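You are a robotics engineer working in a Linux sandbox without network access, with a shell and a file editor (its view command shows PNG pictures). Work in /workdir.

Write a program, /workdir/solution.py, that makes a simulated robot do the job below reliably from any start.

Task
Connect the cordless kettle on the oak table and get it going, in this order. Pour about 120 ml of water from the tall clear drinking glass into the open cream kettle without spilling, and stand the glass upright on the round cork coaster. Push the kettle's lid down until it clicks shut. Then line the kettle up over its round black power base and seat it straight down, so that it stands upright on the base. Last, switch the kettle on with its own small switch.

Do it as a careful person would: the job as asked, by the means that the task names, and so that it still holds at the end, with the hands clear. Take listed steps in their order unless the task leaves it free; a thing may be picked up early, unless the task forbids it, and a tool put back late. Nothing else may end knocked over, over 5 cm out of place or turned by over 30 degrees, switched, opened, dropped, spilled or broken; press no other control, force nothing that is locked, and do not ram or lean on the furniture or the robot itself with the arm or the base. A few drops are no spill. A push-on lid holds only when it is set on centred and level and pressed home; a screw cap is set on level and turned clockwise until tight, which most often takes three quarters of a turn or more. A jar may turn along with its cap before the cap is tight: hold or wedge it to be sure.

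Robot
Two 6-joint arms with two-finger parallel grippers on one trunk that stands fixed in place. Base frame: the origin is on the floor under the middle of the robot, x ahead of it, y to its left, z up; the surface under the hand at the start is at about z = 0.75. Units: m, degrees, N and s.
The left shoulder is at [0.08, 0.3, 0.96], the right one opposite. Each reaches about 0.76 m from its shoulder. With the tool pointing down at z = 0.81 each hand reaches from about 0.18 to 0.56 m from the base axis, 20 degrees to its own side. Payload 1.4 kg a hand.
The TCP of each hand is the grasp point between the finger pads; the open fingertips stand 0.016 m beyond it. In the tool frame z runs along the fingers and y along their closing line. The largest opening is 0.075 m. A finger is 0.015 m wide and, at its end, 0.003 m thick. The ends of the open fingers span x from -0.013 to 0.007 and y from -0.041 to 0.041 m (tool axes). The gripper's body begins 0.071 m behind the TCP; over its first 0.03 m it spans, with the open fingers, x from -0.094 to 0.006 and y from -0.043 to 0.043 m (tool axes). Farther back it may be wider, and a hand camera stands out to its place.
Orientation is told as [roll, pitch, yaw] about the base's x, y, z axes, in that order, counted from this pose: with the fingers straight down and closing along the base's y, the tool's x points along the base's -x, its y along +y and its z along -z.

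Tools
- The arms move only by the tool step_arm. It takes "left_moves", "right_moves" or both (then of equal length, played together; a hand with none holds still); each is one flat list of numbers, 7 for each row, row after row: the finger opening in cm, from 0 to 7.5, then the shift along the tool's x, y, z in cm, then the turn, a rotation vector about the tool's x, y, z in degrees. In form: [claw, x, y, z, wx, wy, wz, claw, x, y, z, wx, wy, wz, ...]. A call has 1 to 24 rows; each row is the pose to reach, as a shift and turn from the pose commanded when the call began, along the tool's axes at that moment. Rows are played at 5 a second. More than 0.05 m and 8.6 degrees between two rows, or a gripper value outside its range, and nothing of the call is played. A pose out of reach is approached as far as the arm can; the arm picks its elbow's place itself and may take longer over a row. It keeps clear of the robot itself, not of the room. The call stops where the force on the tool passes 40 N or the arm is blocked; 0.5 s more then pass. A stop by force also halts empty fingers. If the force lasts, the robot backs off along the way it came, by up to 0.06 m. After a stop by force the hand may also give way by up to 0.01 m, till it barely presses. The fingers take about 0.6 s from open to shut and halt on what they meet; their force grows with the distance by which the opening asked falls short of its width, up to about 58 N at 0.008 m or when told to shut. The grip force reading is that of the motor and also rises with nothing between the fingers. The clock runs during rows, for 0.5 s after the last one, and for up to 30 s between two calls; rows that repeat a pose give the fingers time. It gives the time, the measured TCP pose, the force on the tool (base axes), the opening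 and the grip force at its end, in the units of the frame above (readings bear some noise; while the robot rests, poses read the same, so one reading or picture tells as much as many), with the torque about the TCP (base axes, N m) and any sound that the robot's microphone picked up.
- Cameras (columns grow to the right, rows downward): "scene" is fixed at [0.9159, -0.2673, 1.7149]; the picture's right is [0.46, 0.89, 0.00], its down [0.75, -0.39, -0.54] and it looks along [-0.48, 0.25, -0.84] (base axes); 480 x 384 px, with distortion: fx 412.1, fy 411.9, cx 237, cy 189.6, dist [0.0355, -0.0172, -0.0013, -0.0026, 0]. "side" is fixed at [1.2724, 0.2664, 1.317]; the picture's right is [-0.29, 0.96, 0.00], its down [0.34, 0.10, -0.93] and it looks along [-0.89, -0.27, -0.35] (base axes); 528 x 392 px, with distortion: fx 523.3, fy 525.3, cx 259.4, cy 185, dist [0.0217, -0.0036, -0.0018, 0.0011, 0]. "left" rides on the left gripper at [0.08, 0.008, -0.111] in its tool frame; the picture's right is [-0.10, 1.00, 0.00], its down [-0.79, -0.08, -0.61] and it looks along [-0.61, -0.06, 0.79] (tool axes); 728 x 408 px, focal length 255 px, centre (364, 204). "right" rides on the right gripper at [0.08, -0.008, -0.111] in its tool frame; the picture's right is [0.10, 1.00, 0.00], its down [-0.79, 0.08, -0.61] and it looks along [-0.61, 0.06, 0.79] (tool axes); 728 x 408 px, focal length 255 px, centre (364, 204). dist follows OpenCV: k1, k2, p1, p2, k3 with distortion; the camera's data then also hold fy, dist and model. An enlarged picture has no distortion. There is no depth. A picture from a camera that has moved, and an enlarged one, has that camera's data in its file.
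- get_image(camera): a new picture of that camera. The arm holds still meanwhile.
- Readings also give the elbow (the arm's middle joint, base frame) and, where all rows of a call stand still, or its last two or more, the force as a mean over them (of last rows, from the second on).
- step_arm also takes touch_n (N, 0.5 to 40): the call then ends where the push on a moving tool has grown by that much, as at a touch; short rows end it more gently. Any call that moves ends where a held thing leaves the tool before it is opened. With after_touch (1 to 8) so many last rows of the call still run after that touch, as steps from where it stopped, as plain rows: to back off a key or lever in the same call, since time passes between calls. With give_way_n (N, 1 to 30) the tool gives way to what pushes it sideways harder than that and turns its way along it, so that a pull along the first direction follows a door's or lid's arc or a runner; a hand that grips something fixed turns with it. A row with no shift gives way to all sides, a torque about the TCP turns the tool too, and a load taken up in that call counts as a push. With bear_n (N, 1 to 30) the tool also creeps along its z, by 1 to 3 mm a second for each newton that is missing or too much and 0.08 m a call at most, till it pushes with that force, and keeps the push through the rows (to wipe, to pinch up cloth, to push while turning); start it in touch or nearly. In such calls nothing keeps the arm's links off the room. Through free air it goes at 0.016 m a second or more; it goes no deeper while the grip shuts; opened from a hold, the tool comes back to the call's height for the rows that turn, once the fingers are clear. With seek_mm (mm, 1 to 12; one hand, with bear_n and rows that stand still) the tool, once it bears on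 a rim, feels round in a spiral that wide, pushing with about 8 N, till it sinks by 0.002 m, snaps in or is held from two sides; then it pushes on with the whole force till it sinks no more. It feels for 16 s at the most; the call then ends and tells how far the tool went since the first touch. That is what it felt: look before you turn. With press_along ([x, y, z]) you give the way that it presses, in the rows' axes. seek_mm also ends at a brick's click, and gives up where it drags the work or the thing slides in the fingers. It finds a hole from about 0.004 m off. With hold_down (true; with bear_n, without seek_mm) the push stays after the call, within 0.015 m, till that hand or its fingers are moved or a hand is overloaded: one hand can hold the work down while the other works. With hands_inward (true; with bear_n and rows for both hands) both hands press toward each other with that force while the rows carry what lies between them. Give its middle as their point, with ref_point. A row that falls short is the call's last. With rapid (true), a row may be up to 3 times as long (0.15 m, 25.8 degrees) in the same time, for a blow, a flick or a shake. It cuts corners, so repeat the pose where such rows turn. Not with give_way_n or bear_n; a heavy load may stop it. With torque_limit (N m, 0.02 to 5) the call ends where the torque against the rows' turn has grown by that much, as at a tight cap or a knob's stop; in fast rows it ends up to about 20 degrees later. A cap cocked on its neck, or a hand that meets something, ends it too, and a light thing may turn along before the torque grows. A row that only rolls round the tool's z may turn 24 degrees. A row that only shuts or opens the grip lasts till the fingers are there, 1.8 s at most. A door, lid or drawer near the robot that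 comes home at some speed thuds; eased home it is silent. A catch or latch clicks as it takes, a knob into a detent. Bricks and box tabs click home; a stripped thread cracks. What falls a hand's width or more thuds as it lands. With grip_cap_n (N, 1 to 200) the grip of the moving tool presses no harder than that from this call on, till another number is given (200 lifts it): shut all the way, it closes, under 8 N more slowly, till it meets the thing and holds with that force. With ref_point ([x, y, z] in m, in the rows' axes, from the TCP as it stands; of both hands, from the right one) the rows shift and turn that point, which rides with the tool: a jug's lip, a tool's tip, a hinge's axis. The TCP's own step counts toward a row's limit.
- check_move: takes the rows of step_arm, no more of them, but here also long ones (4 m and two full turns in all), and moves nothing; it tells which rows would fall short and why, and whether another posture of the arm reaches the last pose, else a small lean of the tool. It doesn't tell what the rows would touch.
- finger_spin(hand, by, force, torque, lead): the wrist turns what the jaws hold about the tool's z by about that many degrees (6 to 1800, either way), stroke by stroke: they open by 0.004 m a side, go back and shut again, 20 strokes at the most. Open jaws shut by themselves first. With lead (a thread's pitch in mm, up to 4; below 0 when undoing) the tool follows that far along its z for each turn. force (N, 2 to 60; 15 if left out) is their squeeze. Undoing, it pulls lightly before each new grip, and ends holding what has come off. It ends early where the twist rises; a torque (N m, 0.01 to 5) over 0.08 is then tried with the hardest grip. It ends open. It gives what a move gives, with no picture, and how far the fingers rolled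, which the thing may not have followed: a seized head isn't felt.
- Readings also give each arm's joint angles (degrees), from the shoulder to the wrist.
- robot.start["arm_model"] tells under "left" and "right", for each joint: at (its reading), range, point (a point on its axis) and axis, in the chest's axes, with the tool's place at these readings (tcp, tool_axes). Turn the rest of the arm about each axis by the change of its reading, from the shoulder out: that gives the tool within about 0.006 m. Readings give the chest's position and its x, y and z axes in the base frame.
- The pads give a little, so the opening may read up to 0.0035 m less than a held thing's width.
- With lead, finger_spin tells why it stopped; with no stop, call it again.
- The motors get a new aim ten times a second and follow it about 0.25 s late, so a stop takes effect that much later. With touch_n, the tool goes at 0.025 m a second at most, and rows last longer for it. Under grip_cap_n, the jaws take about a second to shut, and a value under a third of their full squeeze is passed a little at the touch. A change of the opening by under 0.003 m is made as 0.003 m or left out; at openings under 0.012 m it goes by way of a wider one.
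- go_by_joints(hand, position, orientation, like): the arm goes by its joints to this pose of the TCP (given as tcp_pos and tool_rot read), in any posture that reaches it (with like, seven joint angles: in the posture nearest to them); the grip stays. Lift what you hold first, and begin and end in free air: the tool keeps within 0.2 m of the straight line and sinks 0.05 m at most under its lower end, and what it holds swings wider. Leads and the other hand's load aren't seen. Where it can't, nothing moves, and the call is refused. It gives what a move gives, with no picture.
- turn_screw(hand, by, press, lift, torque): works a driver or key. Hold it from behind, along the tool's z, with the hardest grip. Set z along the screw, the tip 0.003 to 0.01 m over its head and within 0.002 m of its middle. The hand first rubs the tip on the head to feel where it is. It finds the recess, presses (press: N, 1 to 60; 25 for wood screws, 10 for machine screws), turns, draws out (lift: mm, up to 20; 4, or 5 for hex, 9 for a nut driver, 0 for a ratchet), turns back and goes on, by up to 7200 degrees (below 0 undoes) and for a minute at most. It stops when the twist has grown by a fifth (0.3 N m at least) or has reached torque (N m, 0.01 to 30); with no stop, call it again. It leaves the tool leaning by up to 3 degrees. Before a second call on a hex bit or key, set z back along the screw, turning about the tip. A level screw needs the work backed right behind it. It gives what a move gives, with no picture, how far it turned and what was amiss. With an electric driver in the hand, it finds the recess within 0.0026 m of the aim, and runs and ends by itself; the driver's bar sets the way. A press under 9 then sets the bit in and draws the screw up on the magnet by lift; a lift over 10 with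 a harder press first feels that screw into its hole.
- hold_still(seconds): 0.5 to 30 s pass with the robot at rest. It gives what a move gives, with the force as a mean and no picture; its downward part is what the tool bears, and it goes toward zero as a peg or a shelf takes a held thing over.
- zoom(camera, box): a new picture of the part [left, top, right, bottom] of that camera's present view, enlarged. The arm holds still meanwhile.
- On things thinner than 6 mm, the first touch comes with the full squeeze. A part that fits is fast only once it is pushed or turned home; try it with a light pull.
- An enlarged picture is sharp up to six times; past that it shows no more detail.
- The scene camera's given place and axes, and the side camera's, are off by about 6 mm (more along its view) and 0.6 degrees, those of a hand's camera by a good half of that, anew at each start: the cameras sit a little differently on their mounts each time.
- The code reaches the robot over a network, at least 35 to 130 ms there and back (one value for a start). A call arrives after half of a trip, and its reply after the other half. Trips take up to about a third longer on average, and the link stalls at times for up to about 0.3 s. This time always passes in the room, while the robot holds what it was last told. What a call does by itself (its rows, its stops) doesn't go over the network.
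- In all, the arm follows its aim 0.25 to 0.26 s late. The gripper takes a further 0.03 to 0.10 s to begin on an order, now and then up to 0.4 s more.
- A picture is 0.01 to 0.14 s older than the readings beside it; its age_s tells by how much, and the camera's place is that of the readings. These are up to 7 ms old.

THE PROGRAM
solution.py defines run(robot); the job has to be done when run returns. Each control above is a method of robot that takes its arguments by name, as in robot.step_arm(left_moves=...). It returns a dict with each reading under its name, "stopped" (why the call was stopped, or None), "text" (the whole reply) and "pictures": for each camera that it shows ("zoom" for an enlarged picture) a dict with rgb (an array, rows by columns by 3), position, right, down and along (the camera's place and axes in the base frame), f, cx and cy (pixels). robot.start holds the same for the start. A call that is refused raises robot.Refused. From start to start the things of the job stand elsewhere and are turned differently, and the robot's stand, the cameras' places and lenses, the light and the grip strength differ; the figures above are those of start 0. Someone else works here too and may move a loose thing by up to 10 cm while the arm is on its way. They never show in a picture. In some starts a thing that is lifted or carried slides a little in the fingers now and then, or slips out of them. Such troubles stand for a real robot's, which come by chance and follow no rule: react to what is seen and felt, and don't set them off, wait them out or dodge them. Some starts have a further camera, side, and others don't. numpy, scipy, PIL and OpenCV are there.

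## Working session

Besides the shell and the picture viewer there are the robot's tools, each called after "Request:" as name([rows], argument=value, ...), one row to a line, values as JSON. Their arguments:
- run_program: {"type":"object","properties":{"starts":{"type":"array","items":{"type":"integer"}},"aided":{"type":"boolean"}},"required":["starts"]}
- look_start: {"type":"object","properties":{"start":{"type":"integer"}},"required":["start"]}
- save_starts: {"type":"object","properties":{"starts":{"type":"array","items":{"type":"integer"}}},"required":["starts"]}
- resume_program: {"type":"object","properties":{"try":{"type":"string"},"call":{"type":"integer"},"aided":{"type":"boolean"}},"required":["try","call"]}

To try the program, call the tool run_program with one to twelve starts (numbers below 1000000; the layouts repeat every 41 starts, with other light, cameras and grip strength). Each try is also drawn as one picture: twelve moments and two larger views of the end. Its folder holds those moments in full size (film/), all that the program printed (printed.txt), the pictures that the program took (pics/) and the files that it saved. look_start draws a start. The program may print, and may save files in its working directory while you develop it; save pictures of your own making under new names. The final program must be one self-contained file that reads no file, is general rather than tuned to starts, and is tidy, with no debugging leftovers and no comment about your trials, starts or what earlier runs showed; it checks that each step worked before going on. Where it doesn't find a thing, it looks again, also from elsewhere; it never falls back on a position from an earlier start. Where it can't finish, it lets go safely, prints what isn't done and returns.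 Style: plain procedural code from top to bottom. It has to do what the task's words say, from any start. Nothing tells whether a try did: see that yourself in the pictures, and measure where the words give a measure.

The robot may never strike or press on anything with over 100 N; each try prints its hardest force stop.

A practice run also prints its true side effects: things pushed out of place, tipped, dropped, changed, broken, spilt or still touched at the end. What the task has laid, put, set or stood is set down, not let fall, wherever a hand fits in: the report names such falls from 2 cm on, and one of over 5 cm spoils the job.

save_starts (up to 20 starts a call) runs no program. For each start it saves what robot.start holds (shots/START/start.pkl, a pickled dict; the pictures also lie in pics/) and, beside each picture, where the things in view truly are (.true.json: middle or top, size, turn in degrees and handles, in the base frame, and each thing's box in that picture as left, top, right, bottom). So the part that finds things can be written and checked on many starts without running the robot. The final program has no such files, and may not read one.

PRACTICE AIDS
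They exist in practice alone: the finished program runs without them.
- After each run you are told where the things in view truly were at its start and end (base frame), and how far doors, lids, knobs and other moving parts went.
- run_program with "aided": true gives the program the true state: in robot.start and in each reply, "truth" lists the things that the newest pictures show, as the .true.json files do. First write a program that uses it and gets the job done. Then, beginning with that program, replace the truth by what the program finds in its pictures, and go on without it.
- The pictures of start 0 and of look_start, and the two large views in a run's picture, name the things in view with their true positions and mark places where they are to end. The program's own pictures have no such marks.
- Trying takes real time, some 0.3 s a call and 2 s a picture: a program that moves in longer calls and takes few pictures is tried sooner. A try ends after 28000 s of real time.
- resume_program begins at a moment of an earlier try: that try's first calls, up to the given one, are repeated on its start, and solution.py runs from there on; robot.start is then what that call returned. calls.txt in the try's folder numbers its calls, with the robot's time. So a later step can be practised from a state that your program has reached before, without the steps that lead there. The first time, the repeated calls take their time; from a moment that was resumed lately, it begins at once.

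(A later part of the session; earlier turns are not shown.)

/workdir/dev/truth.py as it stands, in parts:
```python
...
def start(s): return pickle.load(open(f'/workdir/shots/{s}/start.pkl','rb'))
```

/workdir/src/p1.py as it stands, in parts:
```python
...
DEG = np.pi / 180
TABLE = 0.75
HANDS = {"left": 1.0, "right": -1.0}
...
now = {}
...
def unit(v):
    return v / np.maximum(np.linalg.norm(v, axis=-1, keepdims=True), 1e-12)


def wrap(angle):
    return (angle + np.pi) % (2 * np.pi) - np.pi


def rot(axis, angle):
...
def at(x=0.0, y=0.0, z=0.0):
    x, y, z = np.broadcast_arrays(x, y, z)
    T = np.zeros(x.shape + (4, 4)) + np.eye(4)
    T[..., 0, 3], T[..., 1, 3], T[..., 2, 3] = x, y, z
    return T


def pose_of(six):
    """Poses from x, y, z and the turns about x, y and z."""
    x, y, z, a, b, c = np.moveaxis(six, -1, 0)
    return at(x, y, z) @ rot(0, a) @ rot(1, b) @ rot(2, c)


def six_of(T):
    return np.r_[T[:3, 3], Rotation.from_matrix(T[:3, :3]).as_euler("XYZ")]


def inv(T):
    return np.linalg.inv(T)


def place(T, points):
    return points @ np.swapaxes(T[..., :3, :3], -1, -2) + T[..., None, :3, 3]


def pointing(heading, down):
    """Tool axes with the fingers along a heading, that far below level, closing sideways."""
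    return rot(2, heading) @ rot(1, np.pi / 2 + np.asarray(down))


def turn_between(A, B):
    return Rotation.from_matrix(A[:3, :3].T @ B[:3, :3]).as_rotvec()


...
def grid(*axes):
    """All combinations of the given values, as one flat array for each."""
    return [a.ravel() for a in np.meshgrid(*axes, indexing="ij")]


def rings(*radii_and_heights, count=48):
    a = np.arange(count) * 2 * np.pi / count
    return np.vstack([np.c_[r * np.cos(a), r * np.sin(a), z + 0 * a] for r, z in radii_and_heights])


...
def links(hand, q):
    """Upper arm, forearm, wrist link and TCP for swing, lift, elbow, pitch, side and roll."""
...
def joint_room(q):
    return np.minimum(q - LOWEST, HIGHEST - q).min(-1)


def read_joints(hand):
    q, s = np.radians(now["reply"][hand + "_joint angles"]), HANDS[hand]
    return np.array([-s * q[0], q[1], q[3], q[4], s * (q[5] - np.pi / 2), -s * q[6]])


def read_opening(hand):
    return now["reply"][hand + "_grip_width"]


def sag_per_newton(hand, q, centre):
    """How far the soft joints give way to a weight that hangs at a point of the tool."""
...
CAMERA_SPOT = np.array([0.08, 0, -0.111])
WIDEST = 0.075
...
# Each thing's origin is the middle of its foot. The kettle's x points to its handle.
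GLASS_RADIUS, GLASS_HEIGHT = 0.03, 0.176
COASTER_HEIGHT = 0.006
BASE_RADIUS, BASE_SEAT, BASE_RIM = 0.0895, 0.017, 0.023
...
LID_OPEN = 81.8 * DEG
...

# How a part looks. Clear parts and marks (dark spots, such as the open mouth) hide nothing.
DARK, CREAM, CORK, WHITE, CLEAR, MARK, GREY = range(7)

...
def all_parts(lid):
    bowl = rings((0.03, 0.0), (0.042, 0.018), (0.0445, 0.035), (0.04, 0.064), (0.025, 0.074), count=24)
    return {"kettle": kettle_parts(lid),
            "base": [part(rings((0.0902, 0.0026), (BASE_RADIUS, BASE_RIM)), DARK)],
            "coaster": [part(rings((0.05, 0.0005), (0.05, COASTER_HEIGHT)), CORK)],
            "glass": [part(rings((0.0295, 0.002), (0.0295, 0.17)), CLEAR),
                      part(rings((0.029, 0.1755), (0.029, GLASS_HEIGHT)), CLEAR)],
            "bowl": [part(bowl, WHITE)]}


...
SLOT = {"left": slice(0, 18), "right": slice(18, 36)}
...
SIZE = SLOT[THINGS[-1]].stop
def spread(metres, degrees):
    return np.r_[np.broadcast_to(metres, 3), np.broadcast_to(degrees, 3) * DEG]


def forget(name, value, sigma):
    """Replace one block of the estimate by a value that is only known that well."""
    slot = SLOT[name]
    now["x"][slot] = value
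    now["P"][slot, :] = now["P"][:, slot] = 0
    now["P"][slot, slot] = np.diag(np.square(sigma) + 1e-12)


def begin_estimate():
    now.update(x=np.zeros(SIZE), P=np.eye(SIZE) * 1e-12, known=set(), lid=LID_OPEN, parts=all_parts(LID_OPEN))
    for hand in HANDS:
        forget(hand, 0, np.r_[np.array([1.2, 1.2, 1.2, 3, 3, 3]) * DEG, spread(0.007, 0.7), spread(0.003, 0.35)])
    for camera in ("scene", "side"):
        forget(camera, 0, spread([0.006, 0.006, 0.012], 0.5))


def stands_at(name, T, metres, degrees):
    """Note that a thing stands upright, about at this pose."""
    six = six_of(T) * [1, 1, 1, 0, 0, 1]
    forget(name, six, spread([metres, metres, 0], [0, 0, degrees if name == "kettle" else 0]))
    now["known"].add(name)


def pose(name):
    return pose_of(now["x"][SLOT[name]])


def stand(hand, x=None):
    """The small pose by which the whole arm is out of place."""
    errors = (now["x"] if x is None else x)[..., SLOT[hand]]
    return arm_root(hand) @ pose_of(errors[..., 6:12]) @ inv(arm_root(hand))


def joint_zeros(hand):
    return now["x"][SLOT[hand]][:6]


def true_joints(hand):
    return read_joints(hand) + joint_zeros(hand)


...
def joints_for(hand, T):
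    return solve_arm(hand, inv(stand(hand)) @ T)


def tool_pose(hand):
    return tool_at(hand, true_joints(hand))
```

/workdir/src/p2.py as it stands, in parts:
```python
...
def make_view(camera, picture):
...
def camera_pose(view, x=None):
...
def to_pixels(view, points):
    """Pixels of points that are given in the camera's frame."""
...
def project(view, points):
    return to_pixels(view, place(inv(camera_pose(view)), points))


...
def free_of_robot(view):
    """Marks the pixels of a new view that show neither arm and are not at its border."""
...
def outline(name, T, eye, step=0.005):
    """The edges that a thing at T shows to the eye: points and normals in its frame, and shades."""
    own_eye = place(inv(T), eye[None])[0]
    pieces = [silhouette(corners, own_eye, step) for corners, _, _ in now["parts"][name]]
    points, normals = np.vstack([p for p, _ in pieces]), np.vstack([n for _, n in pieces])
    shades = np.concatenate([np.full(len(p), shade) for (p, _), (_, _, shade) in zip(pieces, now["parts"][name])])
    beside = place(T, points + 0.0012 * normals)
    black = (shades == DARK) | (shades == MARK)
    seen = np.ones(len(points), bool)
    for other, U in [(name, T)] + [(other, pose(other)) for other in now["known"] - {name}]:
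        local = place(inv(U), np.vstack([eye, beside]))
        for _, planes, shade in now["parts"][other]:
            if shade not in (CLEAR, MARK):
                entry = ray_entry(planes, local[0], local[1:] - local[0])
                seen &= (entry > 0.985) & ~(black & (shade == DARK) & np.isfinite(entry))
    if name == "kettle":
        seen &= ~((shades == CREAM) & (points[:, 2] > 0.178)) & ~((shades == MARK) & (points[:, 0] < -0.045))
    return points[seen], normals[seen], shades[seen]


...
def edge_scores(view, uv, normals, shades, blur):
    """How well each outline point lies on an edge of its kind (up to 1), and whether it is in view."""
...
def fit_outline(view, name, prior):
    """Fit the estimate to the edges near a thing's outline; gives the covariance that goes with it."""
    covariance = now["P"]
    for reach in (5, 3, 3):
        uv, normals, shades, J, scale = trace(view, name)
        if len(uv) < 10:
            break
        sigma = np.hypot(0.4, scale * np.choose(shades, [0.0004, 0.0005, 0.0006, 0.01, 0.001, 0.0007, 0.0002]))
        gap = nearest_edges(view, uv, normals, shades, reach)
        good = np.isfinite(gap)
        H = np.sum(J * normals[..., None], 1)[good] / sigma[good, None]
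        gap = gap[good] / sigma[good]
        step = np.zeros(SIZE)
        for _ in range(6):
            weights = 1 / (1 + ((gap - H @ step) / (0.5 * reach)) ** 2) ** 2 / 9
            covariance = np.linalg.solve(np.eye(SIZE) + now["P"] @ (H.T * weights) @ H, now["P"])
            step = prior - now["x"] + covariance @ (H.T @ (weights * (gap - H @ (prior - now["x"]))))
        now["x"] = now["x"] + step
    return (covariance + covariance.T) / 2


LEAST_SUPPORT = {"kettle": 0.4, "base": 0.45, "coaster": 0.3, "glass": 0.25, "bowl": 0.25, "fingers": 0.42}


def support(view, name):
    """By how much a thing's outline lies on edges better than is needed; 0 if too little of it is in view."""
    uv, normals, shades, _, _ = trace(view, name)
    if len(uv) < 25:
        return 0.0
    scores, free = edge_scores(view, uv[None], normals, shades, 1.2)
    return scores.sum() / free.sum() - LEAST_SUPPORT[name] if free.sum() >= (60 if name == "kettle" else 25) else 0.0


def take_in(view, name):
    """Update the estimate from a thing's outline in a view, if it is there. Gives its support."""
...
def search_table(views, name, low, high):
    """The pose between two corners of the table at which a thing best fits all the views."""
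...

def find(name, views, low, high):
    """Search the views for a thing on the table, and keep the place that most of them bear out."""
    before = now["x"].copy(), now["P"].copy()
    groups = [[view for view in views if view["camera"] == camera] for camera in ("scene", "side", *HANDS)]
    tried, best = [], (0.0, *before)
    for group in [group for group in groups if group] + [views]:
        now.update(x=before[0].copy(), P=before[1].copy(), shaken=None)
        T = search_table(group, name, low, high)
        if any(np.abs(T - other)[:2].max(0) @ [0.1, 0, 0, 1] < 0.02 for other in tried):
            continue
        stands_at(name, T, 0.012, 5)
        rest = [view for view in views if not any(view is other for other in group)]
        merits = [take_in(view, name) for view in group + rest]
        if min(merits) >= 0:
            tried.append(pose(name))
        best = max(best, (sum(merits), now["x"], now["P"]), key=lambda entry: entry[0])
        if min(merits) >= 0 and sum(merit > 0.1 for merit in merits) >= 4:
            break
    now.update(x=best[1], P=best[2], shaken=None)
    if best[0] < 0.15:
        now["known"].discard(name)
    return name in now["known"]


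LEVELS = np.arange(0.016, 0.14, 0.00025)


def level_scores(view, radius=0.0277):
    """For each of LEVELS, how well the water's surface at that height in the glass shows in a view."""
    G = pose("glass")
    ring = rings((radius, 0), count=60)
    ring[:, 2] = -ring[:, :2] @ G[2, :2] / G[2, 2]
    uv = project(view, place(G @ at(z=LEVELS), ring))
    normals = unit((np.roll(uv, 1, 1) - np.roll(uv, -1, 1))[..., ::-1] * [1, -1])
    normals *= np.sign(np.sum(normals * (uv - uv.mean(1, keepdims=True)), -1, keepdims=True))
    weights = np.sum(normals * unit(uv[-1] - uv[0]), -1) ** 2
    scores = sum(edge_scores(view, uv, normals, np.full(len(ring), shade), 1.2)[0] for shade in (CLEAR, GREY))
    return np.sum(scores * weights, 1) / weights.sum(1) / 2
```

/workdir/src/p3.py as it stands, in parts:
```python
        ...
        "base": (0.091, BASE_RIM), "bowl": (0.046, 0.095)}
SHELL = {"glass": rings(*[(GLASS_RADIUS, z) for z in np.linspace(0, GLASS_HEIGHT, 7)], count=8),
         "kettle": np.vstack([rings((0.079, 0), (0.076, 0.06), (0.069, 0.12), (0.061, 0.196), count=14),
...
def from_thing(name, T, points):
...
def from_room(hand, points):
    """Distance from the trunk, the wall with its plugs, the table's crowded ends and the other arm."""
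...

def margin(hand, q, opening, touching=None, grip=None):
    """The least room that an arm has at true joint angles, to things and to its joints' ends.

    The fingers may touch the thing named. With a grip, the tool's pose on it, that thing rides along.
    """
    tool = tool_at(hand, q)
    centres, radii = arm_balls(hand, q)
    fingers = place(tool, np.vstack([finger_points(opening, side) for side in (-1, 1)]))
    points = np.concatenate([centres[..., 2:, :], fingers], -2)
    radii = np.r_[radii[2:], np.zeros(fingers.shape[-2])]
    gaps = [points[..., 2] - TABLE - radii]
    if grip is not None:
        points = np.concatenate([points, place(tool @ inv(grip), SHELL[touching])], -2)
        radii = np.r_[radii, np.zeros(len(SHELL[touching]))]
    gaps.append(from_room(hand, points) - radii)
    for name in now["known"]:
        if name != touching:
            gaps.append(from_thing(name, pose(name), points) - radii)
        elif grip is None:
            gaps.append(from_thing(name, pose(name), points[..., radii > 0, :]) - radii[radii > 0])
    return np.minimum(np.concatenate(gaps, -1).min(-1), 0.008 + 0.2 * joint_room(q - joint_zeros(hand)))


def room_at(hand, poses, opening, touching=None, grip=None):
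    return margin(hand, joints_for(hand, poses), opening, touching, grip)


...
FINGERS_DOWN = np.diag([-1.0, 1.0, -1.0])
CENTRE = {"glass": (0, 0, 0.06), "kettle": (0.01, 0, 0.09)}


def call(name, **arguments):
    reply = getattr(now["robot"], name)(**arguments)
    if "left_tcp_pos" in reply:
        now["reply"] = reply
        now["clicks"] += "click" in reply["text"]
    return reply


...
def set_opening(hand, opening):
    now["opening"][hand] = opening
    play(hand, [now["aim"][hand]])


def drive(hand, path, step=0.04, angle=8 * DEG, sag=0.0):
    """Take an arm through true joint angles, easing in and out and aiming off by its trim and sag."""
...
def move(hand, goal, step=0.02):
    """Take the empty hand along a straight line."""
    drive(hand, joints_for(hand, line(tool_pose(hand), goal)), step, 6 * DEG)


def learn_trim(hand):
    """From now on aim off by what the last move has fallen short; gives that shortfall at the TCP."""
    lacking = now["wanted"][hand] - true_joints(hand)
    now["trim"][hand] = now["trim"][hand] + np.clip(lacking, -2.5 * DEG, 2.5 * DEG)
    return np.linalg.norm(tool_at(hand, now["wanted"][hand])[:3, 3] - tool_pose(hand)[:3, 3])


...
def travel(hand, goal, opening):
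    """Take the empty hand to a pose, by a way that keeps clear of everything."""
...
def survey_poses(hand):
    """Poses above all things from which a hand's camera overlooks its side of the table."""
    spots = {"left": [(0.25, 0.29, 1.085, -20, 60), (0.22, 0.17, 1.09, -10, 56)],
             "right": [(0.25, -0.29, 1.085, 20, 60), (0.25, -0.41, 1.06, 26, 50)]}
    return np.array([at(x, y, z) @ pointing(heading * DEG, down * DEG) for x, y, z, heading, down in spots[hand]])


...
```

```bash
cd /workdir; python - <<'E'
s=open('src/p1.py').read()
s=s.replace("DARK, CREAM, CORK, WHITE, CLEAR, MARK, GREY = range(7)","DARK, CREAM, CORK, WHITE, CLEAR, RIM, MARK, GREY = range(8)")
s=s.replace("# How a part looks. Clear parts and marks (dark spots, such as the open mouth) hide nothing.","# How a part looks. Those from CLEAR on hide nothing; a mark is a dark spot, such as the open mouth.")
s=s.replace("(0.029, GLASS_HEIGHT)), CLEAR)]","(0.029, GLASS_HEIGHT)), RIM)]")
s=s.replace('''def begin_estimate():
    now.update(x=np.zeros(SIZE), P=np.eye(SIZE) * 1e-12, known=set(), lid=LID_OPEN, parts=all_parts(LID_OPEN))
''','''def loosen(name, sigma):
    now["P"] = now["P"].copy()
    now["P"][SLOT[name], SLOT[name]] += np.diag(np.square(sigma))


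def set_lid(angle):
    now.update(lid=angle, parts=all_parts(angle))


def begin_estimate():
    now.update(x=np.zeros(SIZE), P=np.eye(SIZE) * 1e-12, known=set())
    set_lid(LID_OPEN)
''')
a=s.index('def stands_at'); b=s.index('def pose(name)')
s=s[:a]+'''def stands_at(name, T, metres, degrees):
    """Note that a thing stands about at this place and heading, on the table or on what lies there."""
    six = np.array([T[0, 3], T[1, 3], TABLE, 0, 0, yaw_of(T)])
    sigma = spread([metres, metres, 0], [0, 0, degrees if name == "kettle" else 0])
    if name == "glass" and "coaster" in now["known"] and apart(T, pose("coaster")) < 0.045:
        six[2] += COASTER_HEIGHT
    if name == "kettle" and "base" in now["known"] and apart(T, pose("base")) < 0.09:
        six[2] += BASE_SEAT + 0.002
        sigma += spread([0, 0, 0.003], [2.5, 2.5, 0])
    forget(name, six, sigma)
    now["known"].add(name)


'''+s[b:]
s=s.replace('''def turn_between(A, B):''','''def yaw_of(T):
    return np.arctan2(T[..., 1, 0], T[..., 0, 0])


def tilt_of(T):
    return np.arccos(np.clip(T[..., 2, 2], -1, 1))


def apart(A, B):
    """The level distance between two poses."""
    return np.linalg.norm(A[..., :2, 3] - B[..., :2, 3], axis=-1)


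def turn_between(A, B):''')
open('src/p1.py','w').write(s)

s=open('src/p2.py').read()
s=s.replace("if shade not in (CLEAR, MARK):","if shade < CLEAR:")
s=s.replace('''    if name == "kettle":
        seen &= ~((shades == CREAM)''','''    seen &= (shades != CLEAR) | (points[:, 2] < 0.169)
    if name == "kettle":
        seen &= ~((shades == CREAM)''')
s=s.replace("[0.0004, 0.0005, 0.0006, 0.01, 0.001, 0.0007, 0.0002]","[0.4, 0.5, 0.6, 10, 1, 0.7, 0.7, 0.2]) / 1000").replace("/ 1000))\n","/ 1000)\n")
s=s.replace('''    return scores.sum() / free.sum() - LEAST_SUPPORT[name] if free.sum() >= (60 if name == "kettle" else 25) else 0.0
''','''    if free.sum() < (60 if name == "kettle" else 25):
        return 0.0
    rim = shades == RIM
    on_rim = scores[0, rim].sum() / free[0, rim].sum() if free[0, rim].sum() > 12 else 1
    return min(scores.sum() / free.sum(), on_rim) - LEAST_SUPPORT[name]
''')
a=s.index('def find(')
s=s[:a]+'''def find(name, views, low, high):
    """Search the views for a thing on the table, and keep the place that most of them bear out."""
    before = now["x"].copy(), now["P"].copy()
    groups = [[view for view in views if view["camera"] == camera] for camera in ("scene", "side", *HANDS)]
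    groups = [[]] * (name in now["known"]) + [group for group in groups if group] + [views]
    tried, best = [], (0.0, *before)
    for group in groups:
        now.update(x=before[0].copy(), P=before[1].copy(), shaken=None)
        T = search_table(group, name, low, high) if group else pose(name)
        if name != "kettle":
            T = at(*T[:3, 3]) @ rot(2, yaw_of(pose(name)))
        if any(apart(T, other) + 0.1 * abs(wrap(yaw_of(T) - yaw_of(other))) < 0.02 for other in tried):
            continue
        stands_at(name, T, 0.012, 5)
        rest = [view for view in views if not any(view is other for other in group)]
        merits = [take_in(view, name) for view in group + rest]
        if min(merits) >= 0:
            tried.append(pose(name))
        best = max(best, (sum(merits), now["x"], now["P"]), key=lambda entry: entry[0])
        if min(merits) >= 0 and sum(merit > SURE for merit in merits) >= np.clip(len(views) - 1, 2, 4):
            break
    now.update(x=best[1], P=best[2], shaken=None)
    if best[0] < 0.15:
        now["known"].discard(name)
    return name in now["known"]


def ring_height(view, radius, heights, shades, level):
    """At which height a ring in the glass shows best, and by how much better than at any other."""
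    G = pose("glass")
    ring = rings((radius, 0), count=60)
    ring[:, 2] = -level * ring[:, :2] @ G[2, :2] / G[2, 2]
    uv = project(view, place(G @ at(z=heights), ring))
    normals = unit((np.roll(uv, 1, 1) - np.roll(uv, -1, 1))[..., ::-1] * [1, -1])
    normals *= np.sign(np.sum(normals * (uv - uv.mean(1, keepdims=True)), -1, keepdims=True))
    weights = np.sum(normals * unit(uv[-1] - uv[0]), -1) ** 2
    scores = np.mean([edge_scores(view, uv, normals, np.full(len(ring), shade), 1.2)[0] for shade in shades], 0)
    scores = np.sum(scores * weights, 1) / weights.sum(1)
    near = np.abs(heights - heights[scores.argmax()]) < 0.006
    peak = near * np.maximum(scores - 0.7 * scores.max(), 0) + 1e-9
    return np.average(heights, weights=peak), scores.max() - max(scores[~near].max(), 0.15)


def water_level(view, highest):
    """The height of the water over the glass's foot, taken from the rim, and how clearly it shows."""
    if take_in(view, "glass") <= 0:
        return 0.0, -1.0
    rim, rim_clear = ring_height(view, 0.029, GLASS_HEIGHT + np.arange(-0.012, 0.012, 0.00025), [RIM], False)
    water, clear = ring_height(view, BORE, np.arange(0.014, highest, 0.00025), [CLEAR, GREY], True)
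    return water - (rim - GLASS_HEIGHT) * (rim_clear > 0.05), min(clear, rim_clear + 0.1)
'''
s=s.replace('''"fingers": 0.42}
''','''"fingers": 0.42}
SURE = 0.08
''')
open('src/p2.py','w').write(s)
s=open('src/p1.py').read()
s=s.replace("GLASS_RADIUS, GLASS_HEIGHT = 0.03, 0.176\n","GLASS_RADIUS, GLASS_HEIGHT, BORE, GLASS_FLOOR = 0.03, 0.176, 0.0281, 0.01\n")
open('src/p1.py','w').write(s)

s=open('src/p3.py').read()
s=s.replace('''def margin(hand, q, opening, touching=None, grip=None):''','''def margin(hand, q, opening, touching=None, grip=None, weight=0.0):''')
s=s.replace('''    return np.minimum(np.concatenate(gaps, -1).min(-1), 0.008 + 0.2 * joint_room(q - joint_zeros(hand)))


def room_at(hand, poses, opening, touching=None, grip=None):
    return margin(hand, joints_for(hand, poses), opening, touching, grip)
''','''    turns = joint_room(q - joint_zeros(hand))
    if weight:
        turns = np.minimum(turns, joint_room(q - joint_zeros(hand) - weight * sag_of(hand, q, touching, grip)))
    return np.minimum(np.concatenate(gaps, -1).min(-1), 0.008 + 0.2 * turns)


def sag_of(hand, q, name, grip):
    return sag_per_newton(hand, q, place(inv(grip), np.array([CENTRE[name]]))[0])


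def room_at(hand, poses, *how):
    return margin(hand, joints_for(hand, poses), *how)


def rate(hand, paths, *how):
    """A merit for each path of tool poses, which grows with its room; -1 where it is too tight."""
    room = np.concatenate([room_at(hand, part, *how) for part in np.array_split(paths, len(paths) // 100 + 1)])
    merit = np.minimum(room.min(1), 0.015) + 0.2 * np.minimum(room, 0.04).mean(1)
    return np.where(room.min(1) > 0.003, merit, -1)
''')
s=s.replace('CENTRE = {"glass": (0, 0, 0.06), "kettle": (0.01, 0, 0.09)}\n','')
s=s.replace('''SHELL = {''','''CENTRE = {"glass": (0, 0, 0.06), "kettle": (0.01, 0, 0.09)}
SHELL = {''')
s=s.replace('''        now["reply"] = reply
        now["clicks"] += "click" in reply["text"]
''','''        now["reply"] = reply
    now["clicks"] += sum("heard" in words and "click" in words for words in reply["text"].splitlines())
''')
open('src/p3.py','w').write(s)
E
grep -n "sigma = np.hypot" src/p2.py
cat > src/p4.py <<'E'


# ---------------------------------------------------------------- looking

# The parts of the table in which the things are searched, as two corners each.
AREAS = {"kettle": ((0.3, -0.22), (0.72, 0.4)), "base": ((0.27, 0.08), (0.72, 0.5)),
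         "coaster": ((0.33, -0.46), (0.8, 0.0)), "bowl": ((0.25, -0.5), (0.65, -0.15)),
         "glass": ((0.22, -0.45), (0.78, 0.03))}
MIDDLE = {"kettle": (0.13, 0.22), "base": (0.01, 0.16), "coaster": (0.0, 0.13), "glass": (0.09, 0.14)}


def look(camera, around=None, radius=None):
    """A new view from a camera: all that it sees, or enlarged around a point."""
    if around is None:
        view = make_view(camera, call("get_image", camera=camera)["pictures"][camera])
        if read_opening(camera) > WIDEST - 0.001:
            take_in(dict(view, free=np.ones_like(view["free"]), maps={}), "fingers")
            view["free"] = free_of_robot(view)
        return view
    whole = dict(now["whole"][camera], joints={hand: read_joints(hand) for hand in HANDS})
    spot = place(inv(camera_pose(whole)), np.array([around]))[0]
    size = np.array(whole["rgb"].shape[1::-1])
    half = np.minimum(size * np.maximum(radius * whole["f"][0] / np.linalg.norm(spot) / size[1], 1 / 12), size / 2)
    middle = np.clip(to_pixels(whole, spot), half, size - half)
    box = np.r_[middle - half, middle + half].round().astype(int).tolist()
    return make_view(camera, call("zoom", camera=camera, box=box)["pictures"]["zoom"])


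def fixed_cameras():
    return [camera for camera in ("scene", "side") if camera in now["whole"]]


def look_at(name, cameras, more=0.0):
    height, radius = MIDDLE[name]
    return [look(camera, (pose(name) @ at(z=height))[:3, 3], radius + more) for camera in cameras]


def survey(names):
    """Find these things from above the table, with a second try from other places."""
    for spot in range(2):
        for hand in HANDS:
            if not holds(hand):
                travel(hand, survey_poses(hand)[spot], WIDEST)
        views = [look(hand) for hand in HANDS] + [look("right", (0.47, -0.2, 0.82), 0.2)]
        for camera in fixed_cameras():
            views += [look(camera, (0.5, -0.22, 0.82), 0.25), look(camera, (0.5, 0.15, 0.87), 0.3)]
        names = [name for name in names if not find(name, views, *AREAS[name])]
        if set(names) <= {"bowl"}:
            return
    raise RuntimeError("not found: " + ", ".join(names))


def know_all():
    missing = [name for name in AREAS if name not in now["known"]]
    if set(missing) - {"bowl"}:
        survey(missing)


def observe(name, views):
    """Update a standing thing from new views, searching about if it is not there; gives how far it has gone."""
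    before = pose(name)
    loosen(name, spread([0.0015, 0.0015, 0], [0, 0, name == "kettle"]))
    merits = [take_in(view, name) for view in views]
    if max(merits) < SURE or sum(merits) < 0:
        idle = [hand for hand in HANDS if all(view["camera"] != hand for view in views)]
        views = views + look_at(name, fixed_cameras() + idle, 0.1)
        if not find(name, views, before[:2, 3] - 0.13, before[:2, 3] + 0.13):
            raise RuntimeError(f"the {name} is not where it was")
    return apart(before, pose(name)) + 0.1 * abs(wrap(yaw_of(before) - yaw_of(pose(name))))


def watch(hand, name, T):
    """Bring the idle hand's camera to where it has a clear view of a thing at T."""
    target = (T @ at(z=MIDDLE[name][0] / 2))[:3, 3]
    x, y, z, aside = grid([0.22, 0.28, 0.34], HANDS[hand] * np.array([0.1, 0.18, 0.26]), [0.95, 1.02, 1.09],
                          np.array([-20, 0, 20]) * DEG)
    heading = np.arctan2(target[1] - y, target[0] - x) + aside
    down = np.arctan2(z + 0.12 - target[2], np.hypot(target[0] - x, target[1] - y) + 0.04) + 14 * DEG
    poses = at(x, y, z) @ pointing(heading, down)
    eyes = place(poses, CAMERA_SPOT[None])
    rays = eyes + np.linspace(0.1, 0.85, 12)[:, None] * (target - eyes)
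    gaps = [from_thing(other, pose(other), rays) for other in now["known"] - {name, "base", "coaster"}]
    sight = np.min(gaps + [from_room(hand, rays)], (0, 2))
    merit = np.minimum(sight, 0.05) - 0.02 * down - 0.02 * np.linalg.norm(target - eyes[:, 0], axis=1)
    room = room_at(hand, poses, WIDEST)
    travel(hand, poses[np.argmax(merit - 5 * np.maximum(0.025 - room, 0))], WIDEST)


# ---------------------------------------------------------------- holding

def holds(hand):
    return now["held"] is not None and now["held"]["hand"] == hand


def reach(hand, name, ways, opening):
    """Bring the tool to the last of some poses on a thing, looking at the thing from each of them."""
    travel(hand, pose(name) @ ways[0], opening)
    now["way_out"][hand] = inv(ways[-1]) @ ways[0]
    for way in list(ways[1:]) + [ways[-1]]:
        if observe(name, [look(hand)]) > 0.025:
            raise RuntimeError(f"the {name} has been moved")
        learn_trim(hand)
        move(hand, pose(name) @ way, 0.015)


def grasp(hand, name, opening, width):
    """Shut the fingers and check by their gap that they hold the thing."""
    set_opening(hand, 0.0)
    now["held"] = {"hand": hand, "name": name, "grip": inv(pose(name)) @ tool_pose(hand), "home": pose(name),
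                   "opening": opening, "width": width, "weight": 0.0}
    if not still_held():
        raise RuntimeError(f"the fingers have missed the {name}")


def still_held():
    held = now["held"]
    return abs(read_opening(held["hand"]) - held["width"]) < min(0.006, 0.6 * held["width"])


def follow(slide=0.001, degrees=0.5):
    """Tie the held thing to its hand in the estimate; it may have slid and turned that much between the pads."""
    hand, name, grip = [now["held"][key] for key in ("hand", "name", "grip")]
    nudges = 1e-5 * np.vstack([np.zeros(SIZE + 6), np.eye(SIZE + 6)])
    x = now["x"] + nudges[:, :SIZE]
    tools = stand(hand, x) @ links(hand, read_joints(hand) + x[:, SLOT[hand]][:, :6])[3]
    sixes = np.array([six_of(T) for T in tools @ pose_of(nudges[:, SIZE:]) @ inv(grip)])
    J = wrap(sixes[1:] - sixes[0]).T / 1e-5
    A = np.eye(SIZE)
    A[SLOT[name]] = J[:, :SIZE]
    slip = J[:, SIZE:] * spread([slide, 0.3 * slide, slide], [0.4 * degrees, degrees, 0.4 * degrees])
    now["x"] = now["x"].copy()
    now["x"][SLOT[name]] = sixes[0]
    now["P"] = A @ now["P"] @ A.T + 1e-12 * np.eye(SIZE)
    now["P"][SLOT[name], SLOT[name]] += slip @ slip.T


def observe_held(views):
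    """Update from new views how the held thing lies in the hand."""
    held = now["held"]
    before = now["x"], now["P"]
    for slide, degrees in ((0.004, 3), (0.012, 8)):
        now.update(x=before[0].copy(), P=before[1].copy())
        loosen(held["hand"], np.r_[np.full(6, 0.2 * DEG), np.zeros(12)])
        follow(slide, degrees)
        merits = [take_in(view, held["name"]) for view in views]
        if max(merits) > SURE and sum(merits) > SURE:
            held["grip"] = inv(pose(held["name"])) @ tool_pose(held["hand"])
            return
    raise RuntimeError(f"the {held['name']} is not seen in the hand")


def carry(poses, weights=None, step=0.03, angle=6 * DEG):
    """Take the held thing through some poses, aiming off for the weight that the arm bears at each."""
    held = now["held"]
    hand = held["hand"]
    weights = np.broadcast_to(held["weight"] if weights is None else weights, len(poses))
    q = joints_for(hand, np.asarray(poses) @ held["grip"])
    held["weight"] = weights[-1]
    drive(hand, q, step, angle, sag_of(hand, q, held["name"], held["grip"]) * weights[:, None])
    if not still_held():
        raise RuntimeError(f"the {held['name']} has slipped from the fingers")
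    follow()


def upright(T):
    return at(*T[:3, 3]) @ rot(2, yaw_of(T))


def lift(height, weight):
    rise_by = np.linspace(0, 1, 10)
    carry(at(z=height * rise_by) @ upright(pose(now["held"]["name"])), weight * np.minimum(0.2 + 1.3 * rise_by, 1),
          0.012, 2.5 * DEG)


def carry_paths(start, goal):
    """Ways from one upright pose to another: straight or bowed, turning early or late."""
    dx, dy, up, late = [a[:, None] for a in grid([0, -0.06, 0.06], [0, -0.06, 0.06], [0, 0.05, 0.12], [1, 0.5, 2])]
    t = np.linspace(0, 1, 15)[1:]
    bow = 4 * t * (1 - t)
    x, y, z = start[:3, 3, None] + t * (goal - start)[:3, 3, None]
    turn = wrap(yaw_of(goal) - yaw_of(start))
    paths = at(x + bow * dx, y + bow * dy, z + bow * up) @ rot(2, yaw_of(start) + turn * t ** late)
    return paths, (0.02 * np.hypot(dx, dy) + 0.05 * up + 0.0003 * (late != 1))[:, 0]


def way_to(goal):
    """The best way for the held thing to an upright pose."""
    held = now["held"]
    paths, costs = carry_paths(upright(pose(held["name"])), goal)
    merits = rate(held["hand"], paths @ held["grip"], held["width"], held["name"], held["grip"], held["weight"])
    if merits.max() < 0:
        raise RuntimeError(f"there is no free way for the {held['name']}")
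    return paths[np.argmax(merits - costs)]


def set_down(goal):
    """Lower the held thing straight onto its place, until that bears all its weight."""
    height = pose(now["held"]["name"])[2, 3] - goal[2, 3]
    heights, shares = np.r_[np.linspace(0.8, 0, 5) * height, np.zeros(5)], np.r_[np.ones(5), np.linspace(0.8, 0, 5)]
    carry(at(z=heights) @ goal, now["held"]["weight"] * shares, 0.007, 2 * DEG)


def draw_back(hand):
    if now["way_out"][hand] is not None:
        way_out, now["way_out"][hand] = now["way_out"][hand], None
        move(hand, tool_pose(hand) @ way_out)


def let_go():
    """Ease the arm, open the fingers and draw them back the way they came."""
    held = now["held"]
    hand = held["hand"]
    follow()
    now["held"], now["trim"][hand] = None, np.zeros(6)
    stands_at(held["name"], pose(held["name"]), 0.006, 4)
    drive(hand, true_joints(hand))
    set_opening(hand, held["opening"])
    draw_back(hand)
E
python -c "import ast;[ast.parse(open('/workdir/src/p%d.py'%i).read()) for i in range(1,5)]"
```

```text
225:        sigma = np.hypot(0.4, scale * np.choose(shades, [0.4, 0.5, 0.6, 10, 1, 0.7, 0.7, 0.2]) / 1000)
```

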